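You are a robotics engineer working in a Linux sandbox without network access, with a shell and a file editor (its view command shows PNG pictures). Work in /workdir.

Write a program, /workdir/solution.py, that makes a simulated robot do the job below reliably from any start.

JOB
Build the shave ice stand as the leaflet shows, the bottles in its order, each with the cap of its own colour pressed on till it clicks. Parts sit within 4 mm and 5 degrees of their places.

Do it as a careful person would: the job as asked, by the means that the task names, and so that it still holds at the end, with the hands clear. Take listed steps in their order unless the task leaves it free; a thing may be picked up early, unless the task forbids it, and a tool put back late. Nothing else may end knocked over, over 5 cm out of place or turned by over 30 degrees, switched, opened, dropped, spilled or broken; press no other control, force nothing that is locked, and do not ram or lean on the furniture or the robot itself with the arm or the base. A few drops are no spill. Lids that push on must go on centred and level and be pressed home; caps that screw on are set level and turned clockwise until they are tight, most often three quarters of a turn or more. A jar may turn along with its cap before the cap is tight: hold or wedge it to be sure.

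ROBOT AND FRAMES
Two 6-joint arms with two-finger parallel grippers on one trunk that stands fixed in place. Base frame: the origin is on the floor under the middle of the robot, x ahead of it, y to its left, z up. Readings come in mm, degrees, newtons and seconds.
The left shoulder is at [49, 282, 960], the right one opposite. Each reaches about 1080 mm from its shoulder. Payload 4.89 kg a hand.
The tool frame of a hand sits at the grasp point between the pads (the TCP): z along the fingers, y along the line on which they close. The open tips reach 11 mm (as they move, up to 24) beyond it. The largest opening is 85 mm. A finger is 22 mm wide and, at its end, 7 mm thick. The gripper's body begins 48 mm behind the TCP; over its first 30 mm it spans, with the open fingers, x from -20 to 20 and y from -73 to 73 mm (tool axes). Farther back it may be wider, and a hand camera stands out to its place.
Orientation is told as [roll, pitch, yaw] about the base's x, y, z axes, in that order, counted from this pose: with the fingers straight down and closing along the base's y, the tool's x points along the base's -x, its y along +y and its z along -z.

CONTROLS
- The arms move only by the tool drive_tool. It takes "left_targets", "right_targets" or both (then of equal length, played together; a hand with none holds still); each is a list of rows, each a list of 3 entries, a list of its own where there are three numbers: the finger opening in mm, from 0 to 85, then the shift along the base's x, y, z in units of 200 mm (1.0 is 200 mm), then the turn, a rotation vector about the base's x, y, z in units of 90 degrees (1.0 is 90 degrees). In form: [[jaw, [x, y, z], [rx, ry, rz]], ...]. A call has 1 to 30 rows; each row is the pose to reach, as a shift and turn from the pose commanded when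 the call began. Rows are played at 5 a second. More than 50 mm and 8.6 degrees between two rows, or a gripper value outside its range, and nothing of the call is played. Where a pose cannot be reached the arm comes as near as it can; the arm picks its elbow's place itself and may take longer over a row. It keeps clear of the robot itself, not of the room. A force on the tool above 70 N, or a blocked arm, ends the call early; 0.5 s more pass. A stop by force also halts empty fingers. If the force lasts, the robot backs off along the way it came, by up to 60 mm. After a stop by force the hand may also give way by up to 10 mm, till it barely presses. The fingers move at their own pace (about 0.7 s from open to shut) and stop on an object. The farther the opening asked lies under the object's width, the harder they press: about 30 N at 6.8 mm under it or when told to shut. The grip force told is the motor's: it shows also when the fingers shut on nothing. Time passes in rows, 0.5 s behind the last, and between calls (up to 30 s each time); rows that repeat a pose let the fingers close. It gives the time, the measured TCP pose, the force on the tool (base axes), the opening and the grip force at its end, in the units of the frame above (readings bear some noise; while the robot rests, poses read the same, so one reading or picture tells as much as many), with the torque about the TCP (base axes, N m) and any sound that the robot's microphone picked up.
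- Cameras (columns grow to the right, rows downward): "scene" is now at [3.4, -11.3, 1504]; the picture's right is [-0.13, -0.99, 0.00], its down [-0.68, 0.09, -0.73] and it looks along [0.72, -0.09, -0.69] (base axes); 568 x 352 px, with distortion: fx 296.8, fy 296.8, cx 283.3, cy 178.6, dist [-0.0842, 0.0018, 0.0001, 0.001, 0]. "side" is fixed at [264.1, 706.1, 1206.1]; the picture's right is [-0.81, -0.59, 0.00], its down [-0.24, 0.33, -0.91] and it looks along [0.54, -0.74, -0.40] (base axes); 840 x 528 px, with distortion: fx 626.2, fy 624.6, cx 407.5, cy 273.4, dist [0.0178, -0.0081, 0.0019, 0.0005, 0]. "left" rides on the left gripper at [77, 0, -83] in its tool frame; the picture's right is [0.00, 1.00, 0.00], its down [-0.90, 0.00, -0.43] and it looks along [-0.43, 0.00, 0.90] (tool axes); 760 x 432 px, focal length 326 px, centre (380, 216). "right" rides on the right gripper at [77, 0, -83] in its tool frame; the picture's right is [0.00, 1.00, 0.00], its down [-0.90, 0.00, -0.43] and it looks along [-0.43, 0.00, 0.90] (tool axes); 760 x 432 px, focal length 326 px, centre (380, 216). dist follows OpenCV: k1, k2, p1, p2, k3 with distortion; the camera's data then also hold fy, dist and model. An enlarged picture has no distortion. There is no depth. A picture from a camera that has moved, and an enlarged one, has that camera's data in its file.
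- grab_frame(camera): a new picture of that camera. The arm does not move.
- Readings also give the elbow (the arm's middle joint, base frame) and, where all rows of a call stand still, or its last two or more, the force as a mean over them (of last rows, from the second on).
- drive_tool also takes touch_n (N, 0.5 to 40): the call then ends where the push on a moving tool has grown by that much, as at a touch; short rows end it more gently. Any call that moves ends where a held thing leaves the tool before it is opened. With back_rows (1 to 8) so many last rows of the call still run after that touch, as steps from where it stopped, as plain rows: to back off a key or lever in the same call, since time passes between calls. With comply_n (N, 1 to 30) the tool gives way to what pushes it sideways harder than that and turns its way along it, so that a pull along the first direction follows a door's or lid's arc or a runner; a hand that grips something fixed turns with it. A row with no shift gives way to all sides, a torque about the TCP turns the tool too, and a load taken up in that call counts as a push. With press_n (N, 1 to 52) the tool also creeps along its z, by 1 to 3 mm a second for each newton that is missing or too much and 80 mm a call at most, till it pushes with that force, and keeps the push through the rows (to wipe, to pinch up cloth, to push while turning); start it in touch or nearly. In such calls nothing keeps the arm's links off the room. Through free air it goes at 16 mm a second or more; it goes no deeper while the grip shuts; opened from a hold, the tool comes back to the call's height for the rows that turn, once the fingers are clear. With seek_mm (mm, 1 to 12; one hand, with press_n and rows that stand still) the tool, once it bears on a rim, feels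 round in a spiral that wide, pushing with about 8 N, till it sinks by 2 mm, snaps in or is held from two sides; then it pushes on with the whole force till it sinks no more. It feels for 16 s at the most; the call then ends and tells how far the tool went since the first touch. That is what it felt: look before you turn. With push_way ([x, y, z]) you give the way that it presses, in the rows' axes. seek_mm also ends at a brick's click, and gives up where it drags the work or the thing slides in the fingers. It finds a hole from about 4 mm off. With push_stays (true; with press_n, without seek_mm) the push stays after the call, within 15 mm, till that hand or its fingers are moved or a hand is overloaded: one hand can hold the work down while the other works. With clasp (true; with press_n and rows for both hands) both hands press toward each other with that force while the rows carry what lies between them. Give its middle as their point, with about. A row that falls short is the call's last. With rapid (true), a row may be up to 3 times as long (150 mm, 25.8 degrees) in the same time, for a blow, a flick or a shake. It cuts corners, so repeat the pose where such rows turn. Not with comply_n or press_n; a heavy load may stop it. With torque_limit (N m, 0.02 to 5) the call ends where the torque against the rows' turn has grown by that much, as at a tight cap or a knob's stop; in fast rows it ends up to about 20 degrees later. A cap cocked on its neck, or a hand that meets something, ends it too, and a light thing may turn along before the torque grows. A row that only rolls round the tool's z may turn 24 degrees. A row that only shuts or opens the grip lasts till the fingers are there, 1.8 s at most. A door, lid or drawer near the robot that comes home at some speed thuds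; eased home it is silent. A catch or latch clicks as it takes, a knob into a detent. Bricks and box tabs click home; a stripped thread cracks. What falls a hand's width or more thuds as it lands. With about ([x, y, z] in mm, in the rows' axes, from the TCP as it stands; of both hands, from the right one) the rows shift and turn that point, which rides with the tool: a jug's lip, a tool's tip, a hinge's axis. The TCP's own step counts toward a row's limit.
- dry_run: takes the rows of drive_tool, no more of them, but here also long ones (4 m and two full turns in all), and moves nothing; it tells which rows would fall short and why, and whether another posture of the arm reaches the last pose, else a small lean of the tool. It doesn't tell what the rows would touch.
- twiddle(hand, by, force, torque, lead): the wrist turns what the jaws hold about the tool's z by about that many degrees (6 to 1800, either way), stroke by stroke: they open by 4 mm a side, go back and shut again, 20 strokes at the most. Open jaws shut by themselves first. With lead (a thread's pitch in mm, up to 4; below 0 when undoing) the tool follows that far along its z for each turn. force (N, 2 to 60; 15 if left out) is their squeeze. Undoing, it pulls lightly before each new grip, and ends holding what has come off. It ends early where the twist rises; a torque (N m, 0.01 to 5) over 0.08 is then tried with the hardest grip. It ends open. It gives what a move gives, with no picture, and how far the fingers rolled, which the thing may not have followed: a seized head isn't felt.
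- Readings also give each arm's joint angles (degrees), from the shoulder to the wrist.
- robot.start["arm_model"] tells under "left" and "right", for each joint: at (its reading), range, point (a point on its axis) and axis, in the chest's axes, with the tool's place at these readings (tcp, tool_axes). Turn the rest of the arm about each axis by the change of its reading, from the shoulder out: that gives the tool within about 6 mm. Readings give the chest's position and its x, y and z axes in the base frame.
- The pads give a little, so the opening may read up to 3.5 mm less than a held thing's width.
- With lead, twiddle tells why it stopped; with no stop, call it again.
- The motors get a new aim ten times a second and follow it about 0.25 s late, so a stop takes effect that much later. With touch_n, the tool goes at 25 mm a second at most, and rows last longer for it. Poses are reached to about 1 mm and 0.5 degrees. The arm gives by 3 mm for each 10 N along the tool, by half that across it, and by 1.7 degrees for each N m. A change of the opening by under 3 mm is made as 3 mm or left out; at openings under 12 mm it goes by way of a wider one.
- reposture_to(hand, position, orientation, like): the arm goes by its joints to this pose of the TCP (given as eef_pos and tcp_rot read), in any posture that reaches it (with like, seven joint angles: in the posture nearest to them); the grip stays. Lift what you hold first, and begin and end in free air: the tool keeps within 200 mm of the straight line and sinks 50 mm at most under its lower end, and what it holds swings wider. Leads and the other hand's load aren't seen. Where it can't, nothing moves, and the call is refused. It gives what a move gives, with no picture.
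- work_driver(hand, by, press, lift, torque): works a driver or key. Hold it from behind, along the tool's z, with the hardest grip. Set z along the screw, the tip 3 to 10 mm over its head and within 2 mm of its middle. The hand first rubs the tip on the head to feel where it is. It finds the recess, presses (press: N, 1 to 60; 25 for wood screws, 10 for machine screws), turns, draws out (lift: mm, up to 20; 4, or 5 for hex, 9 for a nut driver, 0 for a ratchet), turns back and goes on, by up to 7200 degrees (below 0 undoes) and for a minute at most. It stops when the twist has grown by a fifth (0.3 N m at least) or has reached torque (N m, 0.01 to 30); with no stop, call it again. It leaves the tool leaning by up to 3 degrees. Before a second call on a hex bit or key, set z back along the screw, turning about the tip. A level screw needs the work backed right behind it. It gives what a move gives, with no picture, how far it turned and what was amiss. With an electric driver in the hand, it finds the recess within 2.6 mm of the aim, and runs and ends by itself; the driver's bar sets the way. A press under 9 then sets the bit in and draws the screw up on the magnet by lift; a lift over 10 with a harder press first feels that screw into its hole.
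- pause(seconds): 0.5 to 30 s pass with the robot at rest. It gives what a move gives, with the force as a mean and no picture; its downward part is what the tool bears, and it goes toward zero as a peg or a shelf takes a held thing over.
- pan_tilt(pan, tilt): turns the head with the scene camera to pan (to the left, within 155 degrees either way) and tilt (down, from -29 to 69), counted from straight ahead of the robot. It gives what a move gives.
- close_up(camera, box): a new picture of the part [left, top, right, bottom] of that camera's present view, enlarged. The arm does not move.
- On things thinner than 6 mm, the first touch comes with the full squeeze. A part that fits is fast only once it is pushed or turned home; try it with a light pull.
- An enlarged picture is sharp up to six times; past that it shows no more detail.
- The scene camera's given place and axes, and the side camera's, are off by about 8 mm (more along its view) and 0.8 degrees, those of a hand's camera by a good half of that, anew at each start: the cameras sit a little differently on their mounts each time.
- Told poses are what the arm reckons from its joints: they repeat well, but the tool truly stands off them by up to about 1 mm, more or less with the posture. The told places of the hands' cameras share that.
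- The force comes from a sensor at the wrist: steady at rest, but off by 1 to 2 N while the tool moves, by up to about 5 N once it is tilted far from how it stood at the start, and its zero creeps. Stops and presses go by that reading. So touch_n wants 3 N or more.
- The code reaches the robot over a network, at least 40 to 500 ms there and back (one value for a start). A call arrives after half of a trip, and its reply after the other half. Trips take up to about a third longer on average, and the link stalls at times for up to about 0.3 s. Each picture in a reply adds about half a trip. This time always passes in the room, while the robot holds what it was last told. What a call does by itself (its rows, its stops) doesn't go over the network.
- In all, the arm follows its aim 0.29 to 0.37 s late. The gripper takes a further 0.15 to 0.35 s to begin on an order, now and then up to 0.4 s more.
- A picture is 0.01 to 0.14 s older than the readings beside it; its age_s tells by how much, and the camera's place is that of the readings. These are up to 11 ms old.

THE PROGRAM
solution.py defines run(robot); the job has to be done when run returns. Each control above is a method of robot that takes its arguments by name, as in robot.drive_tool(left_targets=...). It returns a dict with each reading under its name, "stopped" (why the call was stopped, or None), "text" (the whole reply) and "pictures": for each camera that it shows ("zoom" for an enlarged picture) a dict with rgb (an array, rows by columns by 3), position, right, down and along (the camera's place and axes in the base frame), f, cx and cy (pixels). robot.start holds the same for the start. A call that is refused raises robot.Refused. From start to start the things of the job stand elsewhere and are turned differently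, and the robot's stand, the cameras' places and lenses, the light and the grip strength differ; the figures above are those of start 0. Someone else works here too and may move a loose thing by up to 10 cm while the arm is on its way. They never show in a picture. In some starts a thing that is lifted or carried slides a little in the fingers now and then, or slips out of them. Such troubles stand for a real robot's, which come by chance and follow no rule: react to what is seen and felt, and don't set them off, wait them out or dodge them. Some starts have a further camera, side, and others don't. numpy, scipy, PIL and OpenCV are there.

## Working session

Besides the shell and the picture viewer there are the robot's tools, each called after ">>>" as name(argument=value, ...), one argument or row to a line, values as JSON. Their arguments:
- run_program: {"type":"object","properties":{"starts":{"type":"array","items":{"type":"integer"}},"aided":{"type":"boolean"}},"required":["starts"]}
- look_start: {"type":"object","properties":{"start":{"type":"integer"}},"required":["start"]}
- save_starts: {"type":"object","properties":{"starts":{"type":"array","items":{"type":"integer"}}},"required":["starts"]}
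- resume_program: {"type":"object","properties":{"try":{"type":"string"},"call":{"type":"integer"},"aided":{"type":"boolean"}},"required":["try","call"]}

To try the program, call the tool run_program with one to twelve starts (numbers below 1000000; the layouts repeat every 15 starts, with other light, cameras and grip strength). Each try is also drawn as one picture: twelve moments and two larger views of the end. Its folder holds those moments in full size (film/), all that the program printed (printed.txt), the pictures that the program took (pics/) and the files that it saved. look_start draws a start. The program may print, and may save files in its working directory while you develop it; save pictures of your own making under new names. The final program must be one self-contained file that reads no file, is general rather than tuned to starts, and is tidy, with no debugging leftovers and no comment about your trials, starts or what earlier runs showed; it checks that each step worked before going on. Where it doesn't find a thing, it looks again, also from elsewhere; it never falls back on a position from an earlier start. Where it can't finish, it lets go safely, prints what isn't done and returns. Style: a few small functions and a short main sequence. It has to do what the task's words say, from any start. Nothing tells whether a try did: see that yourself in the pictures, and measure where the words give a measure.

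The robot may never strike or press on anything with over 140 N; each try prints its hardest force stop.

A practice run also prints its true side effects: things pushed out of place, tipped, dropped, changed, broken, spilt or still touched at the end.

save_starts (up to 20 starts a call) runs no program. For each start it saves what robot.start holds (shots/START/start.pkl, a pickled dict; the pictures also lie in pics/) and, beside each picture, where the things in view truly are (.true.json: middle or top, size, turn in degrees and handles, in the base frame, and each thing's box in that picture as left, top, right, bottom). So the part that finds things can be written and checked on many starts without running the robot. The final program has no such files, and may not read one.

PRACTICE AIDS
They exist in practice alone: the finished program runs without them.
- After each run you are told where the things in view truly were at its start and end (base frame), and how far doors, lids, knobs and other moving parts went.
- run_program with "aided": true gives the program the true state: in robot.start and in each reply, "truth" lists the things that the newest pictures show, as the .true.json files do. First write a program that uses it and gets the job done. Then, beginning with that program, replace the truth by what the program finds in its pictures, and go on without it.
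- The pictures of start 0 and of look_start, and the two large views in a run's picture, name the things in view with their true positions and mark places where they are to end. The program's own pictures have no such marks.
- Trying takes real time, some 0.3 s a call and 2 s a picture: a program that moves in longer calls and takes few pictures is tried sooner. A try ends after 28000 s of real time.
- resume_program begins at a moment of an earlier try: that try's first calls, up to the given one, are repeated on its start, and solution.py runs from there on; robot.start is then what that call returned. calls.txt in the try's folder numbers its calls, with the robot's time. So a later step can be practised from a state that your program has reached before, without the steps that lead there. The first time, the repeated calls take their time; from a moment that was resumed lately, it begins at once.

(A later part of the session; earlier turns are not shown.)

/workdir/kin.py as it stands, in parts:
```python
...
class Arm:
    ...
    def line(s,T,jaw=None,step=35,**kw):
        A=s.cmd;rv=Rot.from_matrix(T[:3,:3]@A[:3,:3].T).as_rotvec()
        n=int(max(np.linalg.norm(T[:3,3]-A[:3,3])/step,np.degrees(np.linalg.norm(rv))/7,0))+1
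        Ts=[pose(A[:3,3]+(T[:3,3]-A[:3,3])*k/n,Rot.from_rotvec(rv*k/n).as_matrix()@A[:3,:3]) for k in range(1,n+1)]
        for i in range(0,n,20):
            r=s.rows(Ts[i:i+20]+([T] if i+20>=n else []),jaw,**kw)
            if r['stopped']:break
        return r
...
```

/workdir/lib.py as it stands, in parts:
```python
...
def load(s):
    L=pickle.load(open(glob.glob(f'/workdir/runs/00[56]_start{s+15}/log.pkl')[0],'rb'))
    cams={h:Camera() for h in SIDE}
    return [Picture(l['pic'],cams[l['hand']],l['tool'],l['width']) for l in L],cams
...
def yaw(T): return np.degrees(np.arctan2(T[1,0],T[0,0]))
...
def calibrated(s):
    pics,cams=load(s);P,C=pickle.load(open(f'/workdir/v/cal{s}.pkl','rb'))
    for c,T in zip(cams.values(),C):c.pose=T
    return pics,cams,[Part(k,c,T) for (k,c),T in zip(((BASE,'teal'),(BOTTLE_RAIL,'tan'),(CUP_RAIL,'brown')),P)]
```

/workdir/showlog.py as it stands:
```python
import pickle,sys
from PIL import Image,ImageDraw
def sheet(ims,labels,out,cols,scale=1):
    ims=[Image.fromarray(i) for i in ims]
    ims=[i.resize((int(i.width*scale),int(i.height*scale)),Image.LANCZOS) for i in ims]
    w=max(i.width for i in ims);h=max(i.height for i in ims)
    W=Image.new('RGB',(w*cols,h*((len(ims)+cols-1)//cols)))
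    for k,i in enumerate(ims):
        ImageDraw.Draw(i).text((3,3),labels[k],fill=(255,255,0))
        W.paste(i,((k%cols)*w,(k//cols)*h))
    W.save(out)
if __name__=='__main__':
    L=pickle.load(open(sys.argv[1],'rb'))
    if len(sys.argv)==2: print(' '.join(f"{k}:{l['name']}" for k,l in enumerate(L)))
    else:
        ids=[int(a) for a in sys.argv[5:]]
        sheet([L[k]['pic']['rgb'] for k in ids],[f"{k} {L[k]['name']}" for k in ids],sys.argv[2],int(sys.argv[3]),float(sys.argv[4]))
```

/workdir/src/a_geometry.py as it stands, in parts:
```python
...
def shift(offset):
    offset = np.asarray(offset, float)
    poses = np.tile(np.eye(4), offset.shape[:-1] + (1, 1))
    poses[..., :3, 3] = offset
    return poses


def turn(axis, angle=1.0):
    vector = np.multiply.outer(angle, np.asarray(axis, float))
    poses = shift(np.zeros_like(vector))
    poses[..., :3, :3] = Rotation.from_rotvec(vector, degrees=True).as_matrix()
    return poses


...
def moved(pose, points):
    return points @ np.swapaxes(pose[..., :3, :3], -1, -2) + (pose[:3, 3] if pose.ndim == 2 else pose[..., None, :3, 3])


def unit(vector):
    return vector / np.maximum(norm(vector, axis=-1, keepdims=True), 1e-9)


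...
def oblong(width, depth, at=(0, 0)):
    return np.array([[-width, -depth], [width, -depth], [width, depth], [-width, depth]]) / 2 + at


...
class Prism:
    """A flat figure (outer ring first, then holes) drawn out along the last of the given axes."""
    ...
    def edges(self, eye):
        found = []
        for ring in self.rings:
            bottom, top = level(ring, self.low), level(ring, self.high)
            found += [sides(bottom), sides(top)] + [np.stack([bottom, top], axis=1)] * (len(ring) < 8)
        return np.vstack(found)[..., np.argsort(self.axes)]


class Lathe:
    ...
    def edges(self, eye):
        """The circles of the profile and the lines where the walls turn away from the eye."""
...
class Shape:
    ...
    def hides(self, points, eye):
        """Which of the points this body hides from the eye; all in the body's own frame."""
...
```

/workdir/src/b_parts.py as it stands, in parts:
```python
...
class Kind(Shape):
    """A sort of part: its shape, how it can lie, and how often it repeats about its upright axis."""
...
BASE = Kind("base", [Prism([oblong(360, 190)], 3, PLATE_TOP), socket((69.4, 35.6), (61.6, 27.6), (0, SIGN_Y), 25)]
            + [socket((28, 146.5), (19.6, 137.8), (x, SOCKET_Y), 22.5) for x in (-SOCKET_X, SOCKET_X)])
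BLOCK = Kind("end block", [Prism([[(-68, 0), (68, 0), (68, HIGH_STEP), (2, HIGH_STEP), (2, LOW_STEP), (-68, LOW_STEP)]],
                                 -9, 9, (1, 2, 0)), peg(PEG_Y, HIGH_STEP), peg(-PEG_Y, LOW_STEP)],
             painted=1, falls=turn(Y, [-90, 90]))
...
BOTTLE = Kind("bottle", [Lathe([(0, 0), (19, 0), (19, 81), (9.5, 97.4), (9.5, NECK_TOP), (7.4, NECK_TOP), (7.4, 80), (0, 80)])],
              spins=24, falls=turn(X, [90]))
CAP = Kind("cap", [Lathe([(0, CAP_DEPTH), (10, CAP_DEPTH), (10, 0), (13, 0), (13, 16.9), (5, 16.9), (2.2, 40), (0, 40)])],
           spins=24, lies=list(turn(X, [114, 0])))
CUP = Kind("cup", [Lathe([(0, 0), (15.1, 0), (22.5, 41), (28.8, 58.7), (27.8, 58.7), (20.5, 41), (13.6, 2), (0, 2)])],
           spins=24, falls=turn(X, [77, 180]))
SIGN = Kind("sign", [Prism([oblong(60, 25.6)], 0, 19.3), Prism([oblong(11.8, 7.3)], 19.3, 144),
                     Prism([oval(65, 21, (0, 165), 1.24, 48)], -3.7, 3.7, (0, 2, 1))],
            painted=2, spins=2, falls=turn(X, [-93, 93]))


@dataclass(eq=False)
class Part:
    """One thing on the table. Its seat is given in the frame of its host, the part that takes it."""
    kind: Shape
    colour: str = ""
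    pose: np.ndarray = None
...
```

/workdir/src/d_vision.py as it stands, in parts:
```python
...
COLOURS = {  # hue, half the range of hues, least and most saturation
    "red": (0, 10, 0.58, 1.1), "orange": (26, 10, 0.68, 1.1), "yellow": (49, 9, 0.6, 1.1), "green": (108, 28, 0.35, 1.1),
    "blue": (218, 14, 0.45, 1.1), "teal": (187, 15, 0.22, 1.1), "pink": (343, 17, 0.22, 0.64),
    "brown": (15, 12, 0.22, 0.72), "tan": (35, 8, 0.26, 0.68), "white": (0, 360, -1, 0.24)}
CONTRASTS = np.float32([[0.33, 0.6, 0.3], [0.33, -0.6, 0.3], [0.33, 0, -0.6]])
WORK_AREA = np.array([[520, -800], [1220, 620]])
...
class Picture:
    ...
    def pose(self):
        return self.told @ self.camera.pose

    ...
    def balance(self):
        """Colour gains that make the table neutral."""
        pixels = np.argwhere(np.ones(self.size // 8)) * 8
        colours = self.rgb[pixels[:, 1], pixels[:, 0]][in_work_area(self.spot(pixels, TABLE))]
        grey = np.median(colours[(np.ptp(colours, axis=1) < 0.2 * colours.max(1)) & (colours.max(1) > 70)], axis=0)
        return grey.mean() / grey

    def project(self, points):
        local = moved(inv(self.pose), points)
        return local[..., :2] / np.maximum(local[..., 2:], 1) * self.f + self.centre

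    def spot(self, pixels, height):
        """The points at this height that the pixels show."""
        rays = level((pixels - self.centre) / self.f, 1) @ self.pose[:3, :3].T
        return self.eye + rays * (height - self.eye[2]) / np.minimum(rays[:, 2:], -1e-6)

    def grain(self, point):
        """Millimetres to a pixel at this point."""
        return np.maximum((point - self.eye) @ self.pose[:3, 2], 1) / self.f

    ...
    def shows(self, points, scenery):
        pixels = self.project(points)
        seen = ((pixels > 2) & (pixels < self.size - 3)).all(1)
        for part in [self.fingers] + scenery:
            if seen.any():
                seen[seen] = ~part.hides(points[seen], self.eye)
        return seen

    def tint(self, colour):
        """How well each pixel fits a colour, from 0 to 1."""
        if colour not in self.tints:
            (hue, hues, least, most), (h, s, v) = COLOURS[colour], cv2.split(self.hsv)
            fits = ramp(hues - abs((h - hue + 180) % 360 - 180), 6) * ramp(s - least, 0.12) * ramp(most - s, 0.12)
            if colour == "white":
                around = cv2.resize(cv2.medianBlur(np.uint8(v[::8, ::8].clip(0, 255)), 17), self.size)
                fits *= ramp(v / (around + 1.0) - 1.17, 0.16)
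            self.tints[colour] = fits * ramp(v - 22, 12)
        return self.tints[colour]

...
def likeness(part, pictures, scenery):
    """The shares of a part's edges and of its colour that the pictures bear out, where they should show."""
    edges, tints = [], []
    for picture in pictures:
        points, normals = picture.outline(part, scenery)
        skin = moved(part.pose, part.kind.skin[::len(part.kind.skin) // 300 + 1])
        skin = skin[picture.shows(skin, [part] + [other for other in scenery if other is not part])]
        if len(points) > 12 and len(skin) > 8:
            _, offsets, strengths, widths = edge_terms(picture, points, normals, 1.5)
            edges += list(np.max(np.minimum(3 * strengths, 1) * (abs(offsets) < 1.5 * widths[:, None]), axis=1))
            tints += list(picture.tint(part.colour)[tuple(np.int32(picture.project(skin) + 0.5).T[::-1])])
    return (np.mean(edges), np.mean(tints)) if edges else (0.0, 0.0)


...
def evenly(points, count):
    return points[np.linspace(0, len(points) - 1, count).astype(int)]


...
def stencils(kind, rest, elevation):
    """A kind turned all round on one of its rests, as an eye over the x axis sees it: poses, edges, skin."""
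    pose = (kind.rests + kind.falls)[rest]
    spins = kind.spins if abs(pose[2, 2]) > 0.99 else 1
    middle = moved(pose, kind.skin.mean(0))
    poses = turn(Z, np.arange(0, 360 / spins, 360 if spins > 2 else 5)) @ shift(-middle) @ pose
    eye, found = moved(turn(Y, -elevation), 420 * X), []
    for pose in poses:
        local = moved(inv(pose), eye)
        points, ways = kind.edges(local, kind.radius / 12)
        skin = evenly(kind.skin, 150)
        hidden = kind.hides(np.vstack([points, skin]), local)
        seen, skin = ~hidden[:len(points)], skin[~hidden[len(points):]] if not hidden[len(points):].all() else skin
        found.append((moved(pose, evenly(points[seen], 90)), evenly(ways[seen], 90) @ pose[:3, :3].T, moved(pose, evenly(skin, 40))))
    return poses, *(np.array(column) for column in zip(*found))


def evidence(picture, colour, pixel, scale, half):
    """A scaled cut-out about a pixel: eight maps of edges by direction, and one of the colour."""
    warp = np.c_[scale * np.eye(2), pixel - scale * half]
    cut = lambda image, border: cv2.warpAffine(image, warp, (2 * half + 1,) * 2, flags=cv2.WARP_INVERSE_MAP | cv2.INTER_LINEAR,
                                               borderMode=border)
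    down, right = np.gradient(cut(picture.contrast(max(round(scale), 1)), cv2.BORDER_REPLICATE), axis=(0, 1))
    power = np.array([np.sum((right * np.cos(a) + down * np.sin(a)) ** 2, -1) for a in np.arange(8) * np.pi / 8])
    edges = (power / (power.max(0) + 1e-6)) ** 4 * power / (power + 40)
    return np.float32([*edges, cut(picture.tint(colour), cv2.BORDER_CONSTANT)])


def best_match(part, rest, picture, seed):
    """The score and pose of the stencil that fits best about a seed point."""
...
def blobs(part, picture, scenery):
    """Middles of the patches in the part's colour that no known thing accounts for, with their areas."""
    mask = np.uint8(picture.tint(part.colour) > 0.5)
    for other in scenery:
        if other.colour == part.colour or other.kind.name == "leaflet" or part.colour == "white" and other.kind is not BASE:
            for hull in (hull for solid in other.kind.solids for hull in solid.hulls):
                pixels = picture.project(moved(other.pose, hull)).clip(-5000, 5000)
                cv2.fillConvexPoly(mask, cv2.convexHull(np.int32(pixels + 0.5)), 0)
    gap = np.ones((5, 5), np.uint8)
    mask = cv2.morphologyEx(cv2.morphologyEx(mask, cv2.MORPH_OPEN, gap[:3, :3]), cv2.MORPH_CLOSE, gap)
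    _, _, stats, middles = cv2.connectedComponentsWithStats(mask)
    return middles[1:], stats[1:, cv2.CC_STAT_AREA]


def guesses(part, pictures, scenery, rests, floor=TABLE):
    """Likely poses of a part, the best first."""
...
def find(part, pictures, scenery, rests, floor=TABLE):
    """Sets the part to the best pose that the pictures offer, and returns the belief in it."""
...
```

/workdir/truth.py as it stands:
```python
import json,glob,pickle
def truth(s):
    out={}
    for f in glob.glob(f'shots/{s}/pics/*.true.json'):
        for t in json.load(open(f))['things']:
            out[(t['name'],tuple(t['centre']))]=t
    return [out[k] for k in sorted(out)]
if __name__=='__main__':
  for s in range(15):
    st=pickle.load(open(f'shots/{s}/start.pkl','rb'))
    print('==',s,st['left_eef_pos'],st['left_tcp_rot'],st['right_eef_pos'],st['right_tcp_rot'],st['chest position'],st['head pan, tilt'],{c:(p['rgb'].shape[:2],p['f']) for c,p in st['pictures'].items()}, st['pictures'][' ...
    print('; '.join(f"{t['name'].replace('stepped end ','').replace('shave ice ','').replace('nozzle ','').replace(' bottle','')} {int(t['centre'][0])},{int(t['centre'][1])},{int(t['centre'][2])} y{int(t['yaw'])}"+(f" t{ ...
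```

View /workdir/v/a.png

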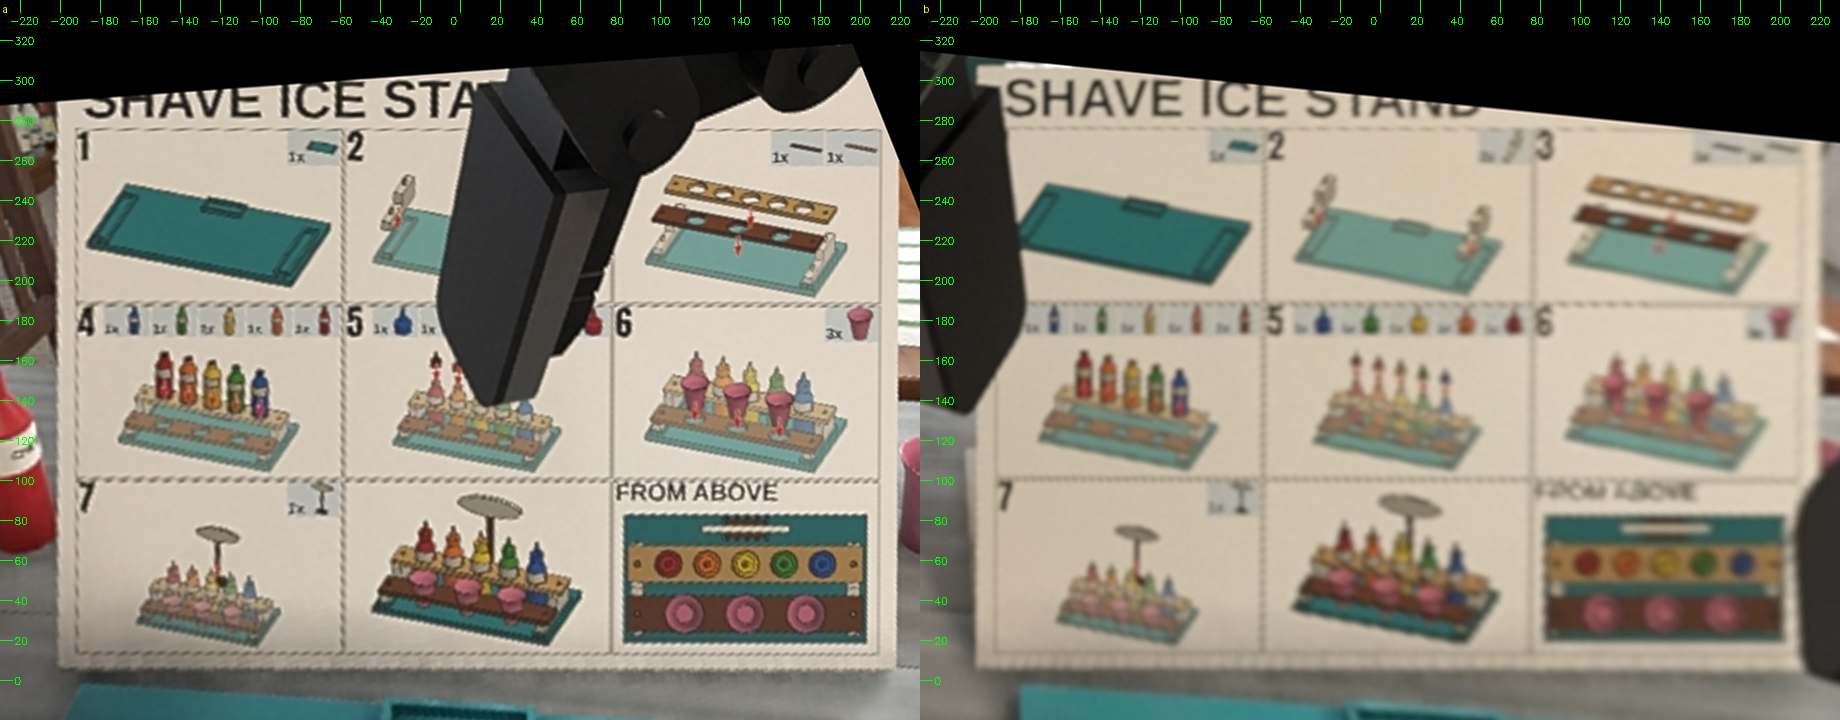

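```bash
cd /workdir && python - <<'E'
s=open('src/b_parts.py').read()
s=s.replace('''            painted=2, spins=2, falls=turn(X, [-93, 93]))
''','''            painted=2, spins=2, falls=turn(X, [-93, 93]))
LEAFLET = Kind("leaflet", [Prism([oblong(*size, at)], -0.5, 4, (0, 2, 1)) for size, at in (
    ((121.5, 64), (134.3, 44)), ((134, 262), (0, 138)), ((401, 89), (0, 137.5)))]
    + [Prism([oblong(420, 300, (0, 150))], 0, 4, (0, 2, 1)), Prism([[(0, 0), (3, -5), (150, 80), (147, 85)]], -210, 210, (1, 2, 0))],
    painted=1, lies=[turn(X, -30)])
LEAFLET_DOTS = np.array([[134.5 + 19.3 * k, -1, 51] for k in range(-2, 3)])
FLAVOURS = ["red", "orange", "yellow", "green", "blue"]
''')
s=s.replace("-0.5, 4, (0, 2, 1)) for size","-0.5, 1, (0, 2, 1)) for size")
open('src/b_parts.py','w').write(s)
s=open('src/d_vision.py').read()
s=s.replace('"white": (0, 360, -1, 0.24)}','"white": (0, 360, -1, 0.24), "printed": (0, 360, 0.28, 1.1)}')
s=s.replace('''other.colour == part.colour or other.kind.name == "leaflet" or part.colour == "white" and other.kind is not BASE:''','''other.colour == part.colour or LEAFLET in (part.kind, other.kind) or part.kind is BLOCK and other.kind is not BASE:''')
open('src/d_vision.py','w').write(s)
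E
cat > t5.py <<'E'
from lib import *
NAME={'red':'cherry','orange':'mango','yellow':'lemon','green':'lime','blue':'coconut'}
for s in map(int,sys.argv[1:]):
    pics,cams,known=calibrated(s);t=time.time()
    parts=[Part(LEAFLET,'printed'),Part(SIGN,'brown')]+[Part(BOTTLE,c) for c in FLAVOURS]+[Part(CUP,'pink') for _ in range(3)]+[Part(BLOCK,'white') for _ in range(2)]+[Part(CAP,c) for c in FLAVOURS]
    tr=truth(s);line=[]
    for p in parts:
        b=find(p,pics,known,range(len(p.kind.rests)))
        if p.pose is None: line.append(f'{p.kind.name}:NONE');continue
        known.append(p)
        c=[x for x in tr if p.kind.name.split()[-1] in x['name'] and (p.kind is not BOTTLE or NAME[p.colour] in x['name'])]
        e=min([norm(np.subtract(x['centre'],p.middle)[:2]) for x in c]+[99])
        line.append(f'{p.kind.name[:3]}{b:.2f}'+(f'/{e:.0f}' if e>1.5 and e<15 or e>=15 and p.kind not in(CAP,LEAFLET) else ''))
    print(s,round(time.time()-t),' '.join(line),'leaf',known[3].pose[:2,3].round(),round(yaw(known[3].pose)))
    pickle.dump([(p.kind.name,p.colour,p.pose) for p in known],open(f'v/world{s}.pkl','wb'))
E
export OMP_NUM_THREADS=1 OPENBLAS_NUM_THREADS=1; python t5.py 0 1 2 3 4 5 6 7 > v/o1 & python t5.py 8 9 10 11 12 13 14 > v/o2; wait; cat v/o1 v/o2
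```

```text
0 20 lea0.72 sig0.92 bot0.52 bot0.63 bot0.79 bot0.74 bot0.77 cup0.84 cup0.81 cup0.75 end0.89 end0.90 cap0.44 cap0.67 cap0.61 cap0.82 cap0.73 leaf [ 964. -137.] 90
1 16 lea0.57 sig0.91 bot0.68 bot0.68 bot0.84 bot0.86 bot0.74/2 cup0.77/2 cup0.82 cup0.77/2 end0.92 end0.44/99 cap0.57/4 cap0.70 cap0.83 cap0.73 cap0.77 leaf [963. -99.] 90
2 19 lea0.33 sig0.95 bot0.61 bot0.72 bot0.68 bot0.89 bot0.83 cup0.83 cup0.82 cup0.80 end0.91 end0.48/35 cap0.70 cap0.74 cap0.79 cap0.78 cap0.86 leaf [951. -47.] 93
3 18 lea0.36 sig0.93 bot0.47 bot0.62 bot0.74 bot0.87 bot0.73 cup0.82 cup0.83/2 cup0.79 end0.92 end0.45/99 cap0.39/2 cap0.56 cap0.81 cap0.80 cap0.76 leaf [ 963. -149.] 83
4 22 lea0.31 sig0.94 bot0.62 bot0.61/2 bot0.69/2 bot0.67 bot0.69 cup0.87 cup0.84/2 cup0.79 end0.43/99 end0.39/99 cap0.47 cap0.48 cap0.64 cap0.84 cap0.61 leaf [ 911. -121.] 90
5 18 lea0.41 sig0.93 bot0.62/2 bot0.66 bot0.86 bot0.90 bot0.84 cup0.84 cup0.82 cup0.09/99 end0.84 end0.30/99 cap0.83 cap0.69/2 cap0.89 cap0.72 cap0.84 leaf [1160. -364.] 119
6 20 lea0.30 sig0.92 bot0.69 bot0.81 bot0.86 bot0.78 bot0.89 cup0.84/2 cup0.78 cup0.77 end0.69/2 end0.45/99 cap0.71 cap0.70 cap0.88 cap0.79 cap0.75 leaf [ 909. -123.] 90
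7 18 lea0.34 sig0.91 bot0.74 bot0.75 bot0.86 bot0.80 bot0.91 cup0.84 cup0.82 cup0.81 end0.95 end0.39/99 cap0.56 cap0.77 cap0.90 cap0.82 cap0.80 leaf [ 908. -133.] 90
8 24 lea0.25 sig0.88 bot0.61 bot0.69 bot0.82 bot0.71 bot0.86 cup0.84 cup0.81 cup0.78 end0.37/99 end0.45/99 cap0.61 cap0.53 cap0.67 cap0.84 cap0.87 leaf [ 900. -269.] 86
9 17 lea0.41 sig0.86 bot0.74 bot0.71 bot0.85 bot0.80 bot0.90 cup0.76 cup0.76 cup0.12/99 end0.86 end0.81 cap0.46/2 cap0.71 cap0.75 cap0.73 cap0.88 leaf [1138. -332.] 122
10 22 lea0.18 sig0.90 bot0.48 bot0.59 bot0.89 bot0.70 bot0.76 cup0.80 cup0.81 cup0.77 end0.36/99 end0.32/99 cap0.71 cap0.73 cap0.85 cap0.64 cap0.73 leaf [884. -37.] 92
11 17 lea0.24 sig0.89 bot0.71 bot0.75 bot0.82 bot0.88 bot0.88 cup0.86 cup0.81 cup0.80 end0.92 end0.68 cap0.79 cap0.71 cap0.91 cap0.79 cap0.78 leaf [1336. -550.] 122
12 19 lea0.48 sig0.95 bot0.58 bot0.82 bot0.75 bot0.86 bot0.78 cup0.82 cup0.88 cup0.80 end0.87 end0.59/69 cap0.02 cap0.48 cap0.80 cap0.69 cap0.02 leaf [740. -27.] 89
13 17 lea0.84 sig0.93 bot0.71 bot0.77 bot0.77 bot0.85 bot0.86 cup0.82 cup0.86/2 cup0.82 end0.31/99 end0.28/99 cap0.66 cap0.77 cap0.95 cap0.82 cap0.82 leaf [ 961. -285.] 91
14 20 lea0.25 sig0.92 bot0.44 bot0.67 bot0.69 bot0.81 bot0.71 cup0.78 cup0.85 cup0.78 end0.93 end0.47/70 cap0.65 cap0.53 cap0.73 cap0.47 cap0.54 leaf [909. -66.] 91
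```

```bash
cd /workdir && python - <<'E'
s=open('src/d_vision.py').read()
s=s.replace("        if len(points) > 12 and len(skin) > 8:\n","        if len(points) > 12:\n").replace("if edges else (0.0, 0.0)","if len(tints) > 8 else (0.0, 0.0)")
old=s[s.index("    eye, found = moved(turn(Y, -elevation)"):s.index("def evidence")]
new='''    eye, found = moved(turn(Y, -elevation), 420 * X), []
    for pose in poses:
        local = moved(inv(pose), eye)
        (points, ways), skin = kind.edges(local, kind.radius / 12), evenly(kind.skin, 150)
        seen, skin = ~kind.hides(points, local), skin[~kind.hides(skin, local)]
        if len(skin):
            found.append((pose, moved(pose, evenly(points[seen], 90)), evenly(ways[seen], 90) @ pose[:3, :3].T,
                          moved(pose, evenly(skin, 40))))
    return [np.array(column) for column in zip(*found)]


'''
s=s.replace(old,new)
open('src/d_vision.py','w').write(s)
E
cat >> lib.py <<'E'
KINDS={k.name:k for k in (BASE,BLOCK,BOTTLE_RAIL,CUP_RAIL,BOTTLE,CAP,CUP,SIGN,LEAFLET)}
def world(s): return [Part(KINDS[n],c,T) for n,c,T in pickle.load(open(f'/workdir/v/world{s}.pkl','rb'))]
E
cat > t6.py <<'E'
from lib import *
from collections import defaultdict
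D=defaultdict(list)
for s in range(15):
    pics,cams,_=calibrated(s);W=[p for p in world(s) if p.kind is not LEAFLET]
    for p in W:
        if p.kind is BLOCK or p.kind is CUP and s in(5,9) or p.kind is CAP and s==12: continue
        for h in (0,1):
            H=[]
            for pic in pics[5*h:5*h+5]:
                sk=moved(p.pose,evenly(p.kind.skin,150));sk=sk[pic.shows(sk,W)]
                if len(sk)<20:continue
                v=pic.hsv[tuple(np.int32(pic.project(sk)+.5).T[::-1])];H.append(v)
            if H:
                H=np.vstack(H);H=H[H[:,1]>np.percentile(H[:,1],30)];c=COLOURS[p.colour][0];hh=(H[:,0]-c+180)%360-180+c
                D[p.colour,p.kind.name].append([*np.percentile(hh,[15,50,85]),*np.percentile(H[:,1],[15,50,85])])
for k,v in D.items(): v=np.array(v);print(k,'min',v.min(0),'max',v.max(0))
ims=[]
for s,k in((4,5),(4,7),(8,5),(8,6),(10,7),(13,5)):
    p=calibrated(s)[0][k];ims+=[np.uint8(p.rgb),np.uint8(np.dstack([p.tint('white')*255]*3))]
sheet(ims,['']*12,'v/a.png',4,.6)
E
python t6.py
```

```text
('teal', 'base') min [183.42 184.83 186.62   0.47   0.54   0.58] max [189.07 190.7  191.97   0.6    0.62   0.64]
('tan', 'five-hole rail') min [33.09 34.07 34.58  0.25  0.33  0.41] max [37.47 46.62 57.76  0.39  0.44  0.51]
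('brown', 'three-hole rail') min [16.25 18.7  20.3   0.36  0.42  0.47] max [20.37 21.31 22.47  0.54  0.58  0.61]
('brown', 'sign') min [12.57 16.83 19.02  0.12  0.28  0.46] max [19.98 21.41 23.05  0.4   0.51  0.57]
('red', 'bottle') min [-7.33 -0.88  0.05  0.23  0.39  0.71] max [ 0.55  2.14 41.92  0.6   0.72  0.78]
('orange', 'bottle') min [21.04 24.54 27.24  0.39  0.64  0.84] max [26.68 29.06 30.82  0.74  0.86  0.9 ]
('yellow', 'bottle') min [39.37 46.31 48.55  0.39  0.68  0.79] max [48.94 51.28 53.26  0.69  0.85  0.88]
('green', 'bottle') min [ 92.02 104.92 108.5    0.25   0.47   0.58] max [112.26 115.86 122.9    0.47   0.61   0.65]
('blue', 'bottle') min [213.75 215.44 217.42   0.26   0.56   0.68] max [217.78 220.39 223.19   0.56   0.72   0.8 ]
('pink', 'cup') min [329.61 334.91 337.44   0.05   0.06   0.29] max [341.98 382.15 385.79   0.44   0.49   0.54]
('red', 'cap') min [-6.82 -2.48 -0.87  0.28  0.46  0.66] max [ 1.69  2.96 77.27  0.57  0.73  0.91]
('orange', 'cap') min [18.95 20.94 23.52  0.48  0.66  0.78] max [26.64 29.2  33.25  0.7   0.83  0.98]
('yellow', 'cap') min [40.07 46.29 47.57  0.49  0.65  0.77] max [48.69 50.83 58.97  0.74  0.85  0.96]
('green', 'cap') min [ 94.38 102.36 108.49   0.12   0.32   0.56] max [112.91 117.34 201.3    0.5    0.59   0.77]
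('blue', 'cap') min [186.98 218.   219.07   0.22   0.31   0.44] max [218.81 220.52 223.56   0.54   0.67   0.87]
```

View /workdir/v/a.png

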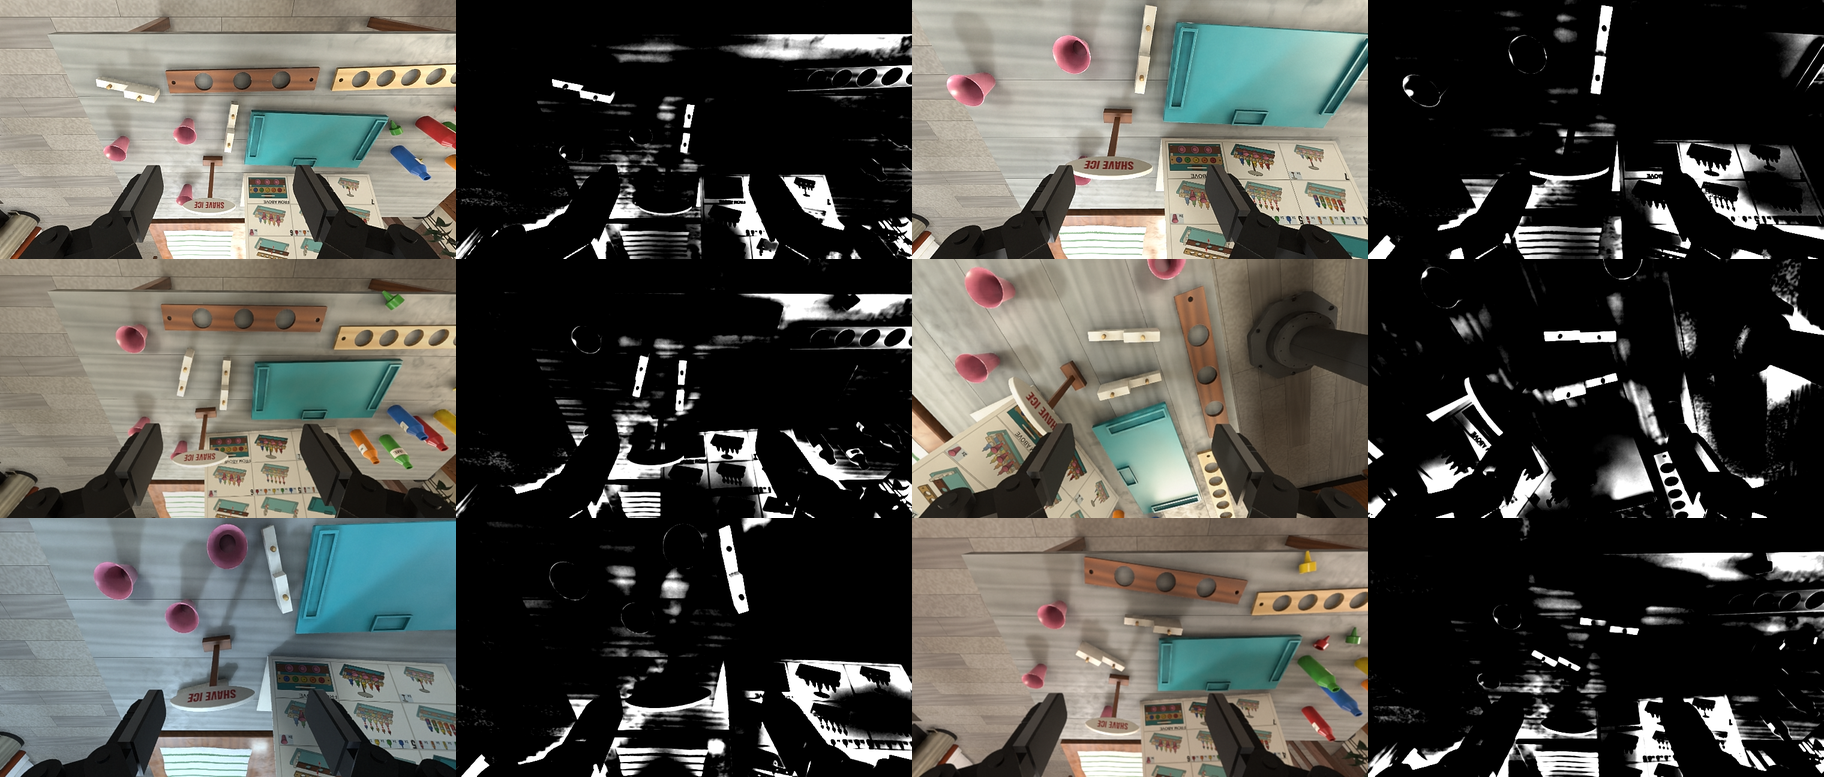

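```bash
cd /workdir && python - <<'E'
s=open('src/d_vision.py').read()
old=s[s.index('    "red": (0, 10'):s.index("CONTRASTS =")]
s=s.replace(old,'''    "red": (0, 11, 0.4, 1.1), "orange": (26, 11, 0.58, 1.1), "yellow": (49, 10, 0.54, 1.1), "green": (108, 28, 0.28, 1.1),
    "blue": (219, 14, 0.33, 1.1), "teal": (187, 15, 0.22, 1.1), "pink": (337, 14, 0.2, 0.7), "brown": (18, 10, 0.2, 0.7),
    "tan": (37, 9, 0.22, 0.62), "white": (0, 360, -1, 0.26), "printed": (0, 360, 0.28, 1.1)}
''')
s=s.replace("- 1.17, 0.16)","- 1.22, 0.16)").replace("[:4]:","[:10]:")
s=s.replace("grey = np.median(colours[(np.ptp(colours, axis=1) < 0.2 * colours.max(1)) & (colours.max(1) > 70)], axis=0)","grey = np.median(unit(colours[colours.max(1) > 50]), axis=0)")
open('src/d_vision.py','w').write(s)
E
export OMP_NUM_THREADS=1 OPENBLAS_NUM_THREADS=1; python t5.py 0 1 2 3 4 5 6 7 > v/o1 & python t5.py 8 9 10 11 12 13 14 > v/o2; wait; cat v/o1 v/o2
```

```text
0 24 lea0.39 sig0.92 bot0.68 bot0.78 bot0.85 bot0.82 bot0.84 cup0.84 cup0.80 cup0.75 end0.89 end0.90 cap0.88 cap0.83 cap0.77 cap0.82 cap0.73 leaf [ 964. -137.] 90
1 21 lea0.39 sig0.91 bot0.83 bot0.78 bot0.89 bot0.86 bot0.84/2 cup0.81 cup0.77/2 cup0.76/2 end0.91 end0.53/99 cap0.76/4 cap0.80 cap0.84 cap0.72 cap0.83 leaf [963. -99.] 90
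2 18 lea0.23 sig0.95 bot0.87 bot0.86 bot0.71 bot0.89 bot0.85 cup0.83 cup0.82 cup0.80 end0.92 end0.33/99 cap:NONE cap0.14 cap0.83 cap0.78 cap0.93 leaf [717.  56.] -83
3 17 lea0.26 sig0.94 bot0.75 bot0.86 bot0.85 bot0.77 bot0.89 cup0.83 cup0.83/2 cup0.79 end0.92 end0.83 cap0.77/2 cap0.78 cap0.81 cap0.80 cap0.77 leaf [808. -10.] -86
4 16 lea0.30 sig0.94 bot0.85 bot0.78/2 bot0.78/2 bot0.73 bot0.81 cup0.84 cup0.84/2 cup0.80 end0.41/99 end0.26/99 cap0.66 cap0.67 cap0.73 cap0.84 cap0.78 leaf [ 985. -124.] 96
5 18 lea0.23 sig0.93 bot0.88/2 bot0.89 bot0.92 bot0.86 bot0.86 cup0.84 cup0.81 cup0.78 end0.56/8 end0.84 cap0.02 cap0.83/2 cap0.87 cap0.72 cap0.84 leaf [823.  61.] 75
6 19 lea0.21 sig0.91 bot0.90 bot0.87 bot0.94 bot0.85 bot0.90 cup0.83/2 cup0.80 cup0.79/2 end0.51/17 end0.59/2 cap0.83 cap0.83 cap0.88 cap0.79 cap0.75 leaf [1023. -125.] 141
7 19 lea0.48 sig0.91 bot0.92 bot0.89 bot0.95 bot0.87 bot0.92 cup0.84 cup0.82 cup0.82 end0.39/99 end0.21/99 cap0.80 cap0.88 cap0.90 cap0.82 cap0.86 leaf [ 957. -136.] 91
8 25 lea0.38 sig0.88 bot0.76 bot0.82 bot0.89 bot0.85 bot0.87 cup0.82 cup0.82 cup0.78 end0.91 end0.94 cap0.91 cap0.68 cap0.75 cap0.83 cap0.87 leaf [ 948. -178.] 92
9 19 lea0.28 sig0.86 bot0.87 bot0.90 bot0.90 bot0.88 bot0.91 cup0.76 cup0.76 cup0.08/99 end0.86 end0.81 cap0.74/2 cap0.84 cap0.84 cap0.79 cap0.88 leaf [1156. -360.] 125
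10 18 lea0.32 sig0.11/99 bot0.70 bot0.61 bot0.88 bot0.75 bot0.84 cup0.80 cup0.81 cup0.77 end0.91 end0.23/99 cap0.88 cap0.82 cap0.85 cap0.78 cap0.72 leaf [1114. -301.] 116
11 20 lea0.36 sig0.90 bot0.88 bot0.88 bot0.87 bot0.87 bot0.90 cup0.85 cup0.82 cup0.81 end0.63/10 end0.95 cap0.86 cap0.83 cap0.91 cap0.80 cap0.78 leaf [ 952. -126.] 93
12 16 lea0.32 sig0.95 bot0.77 bot0.90 bot0.83 bot0.87 bot0.89 cup0.88 cup0.82 cup0.80 end0.89 end0.87 cap0.83 cap0.75 cap0.87 cap0.72 cap0.92 leaf [1173. -430.] 120
13 18 lea0.27 sig0.94 bot0.92 bot0.88 bot0.84 bot0.86 bot0.88 cup0.83 cup0.81 cup0.06/99 end0.71 end0.87 cap0.84 cap0.89 cap0.95 cap0.82 cap0.83 leaf [1174. -420.] 115
14 16 lea0.25 sig0.90 bot0.64 bot0.82 bot0.75 bot0.82 bot0.82 cup0.79 cup0.85 cup0.78 end0.93 end0.71 cap0.84 cap0.69 cap0.75 cap0.59 cap0.78 leaf [772. -79.] 77
```

```bash
cd /workdir && cat > t6.py <<'E'
from lib import *
pics,cams,known=calibrated(0)
T=shift([990.7,-100,740])@turn(Z,-90+4.84)@shift([8,3.5,0])@LEAFLET.rests[0];print(T[:3,3])
p=Part(LEAFLET,'printed',T);print(likeness(p,pics,known));fit({p:ON_A_SURFACE},pics,known,(10,5,2));print(likeness(p,pics,known),p.pose[:3,3],yaw(p.pose))
for k in (3,5,7,8):
    seed=moved(p.pose,LEAFLET.skin.mean(0));m,a=blobs(p,pics[k],known);se=pics[k].spot(m,seed[2]);i=norm(se-seed,axis=1).argmin()
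    sc,P=best_match(p,0,pics[k],seed);print(k,seed,se[i],np.sqrt(a[i])*pics[k].grain(seed)/LEAFLET.radius,sc,P[:3,3],yaw(P))
print([(*g[:2,3].round(),round(yaw(g))) for g in guesses(p,pics,known,[0])[:8]])
pics,cams,known=calibrated(4);b=Part(BLOCK,'white');ims=[]
for k in (5,6,7,9):
  for seed in ([822,-320,761],[712,-560,761]):
    seed=np.array(seed,float);m,a=blobs(b,pics[k],known);se=pics[k].spot(m,seed[2]);i=norm(se-seed,axis=1).argmin()
    sc,P=best_match(b,0,pics[k],seed);print(k,se[i],np.sqrt(a[i])*pics[k].grain(seed)/BLOCK.radius,sc,P[:3,3],yaw(P))
    e=evidence(pics[k],'white',pics[k].project(seed),max(BLOCK.radius/pics[k].grain(seed)/26,.7),70);ims.append(np.uint8(255*np.dstack([e[:8].max(0),e[8],e[0]])))
print([(*g[:2,3].round(),round(yaw(g))) for g in guesses(b,pics,known,[0])[:8]])
sheet(ims,['']*8,'v/a.png',4,2)
E
python t6.py | sed 's/np.float64//g'
```

```text
[ 994.86 -107.68  745.83]
(np.float32(0.7569678), np.float32(0.5717643))
(np.float32(0.73795414), np.float32(0.53464866)) [ 993.99 -107.76  746.03] -85.14375215194869
3 [1025.84 -239.32  782.72] [1049.25 -244.8   782.72] 0.17032165424790116 0.36520463 [863.19 -33.37 746.09] -83.95039671356214
5 [1025.84 -239.32  782.72] [1002.13 -243.66  782.72] 0.1488390536972591 0.3635175 [854.3  -91.19 746.09] -95.10364672236567
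7 [1025.84 -239.32  782.72] [1030.84 -238.12  782.72] 0.2919669687243874 0.36715606 [883.7   -4.88 746.09] -87.3050361557138
8 [1025.84 -239.32  782.72] [1033.49 -244.42  782.72] 0.3068009102240665 0.41825598 [ 989.62 -119.62  746.09] -81.29285970385236
[((964.0), (-127.0), 92), ((1218.0), (240.0), -158), ((1474.0), (-317.0), 166), ((996.0), (-71.0), 129), ((1032.0), (11.0), 118), ((747.0), (-278.0), -2), ((987.0), (-92.0), 106), ((961.0), (-213.0), 90)]
5 [ 785.95 -315.88  761.  ] 0.4489671213050354 0.41159114 [ 817.44 -319.8   744.79] -97.98353217850244
5 [ 719.67 -562.03  761.  ] 0.6129861475627965 0.29254457 [ 711.48 -559.49  744.79] -10.672622195303305
6 [ 786.87 -317.72  761.  ] 0.41730803728429916 0.37585565 [ 824.68 -323.96  744.79] -96.84613738540983
6 [ 721.85 -521.77  761.  ] 0.4250389064188708 0.37517282 [ 707.63 -559.85  744.79] 162.12156370309015
7 [ 785.28 -315.26  761.  ] 0.4954005932384734 0.4745309 [ 824.69 -320.03  744.79] 83.64691933372339
7 [ 832.54 -476.71  761.  ] 0.059656892888291325 0.006062069 [ 749.99 -526.27  744.79] 136.32896077753998
9 [ 775.3  -319.12  761.  ] 0.4806838368503368 0.31818286 [ 821.09 -314.16  744.79] -96.72303472345165
9 [ 722.81 -465.99  761.  ] 0.2587892579645567 0.14815128 [ 740.09 -522.91  744.79] -166.08714503284878
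[((642.0), (290.0), -166), ((818.0), (-319.0), -96), ((1120.0), (-269.0), 88), ((1096.0), (101.0), 45), ((1125.0), (-270.0), 90), ((735.0), (390.0), -175), ((826.0), (-319.0), -99), ((625.0), (286.0), -168)]
```

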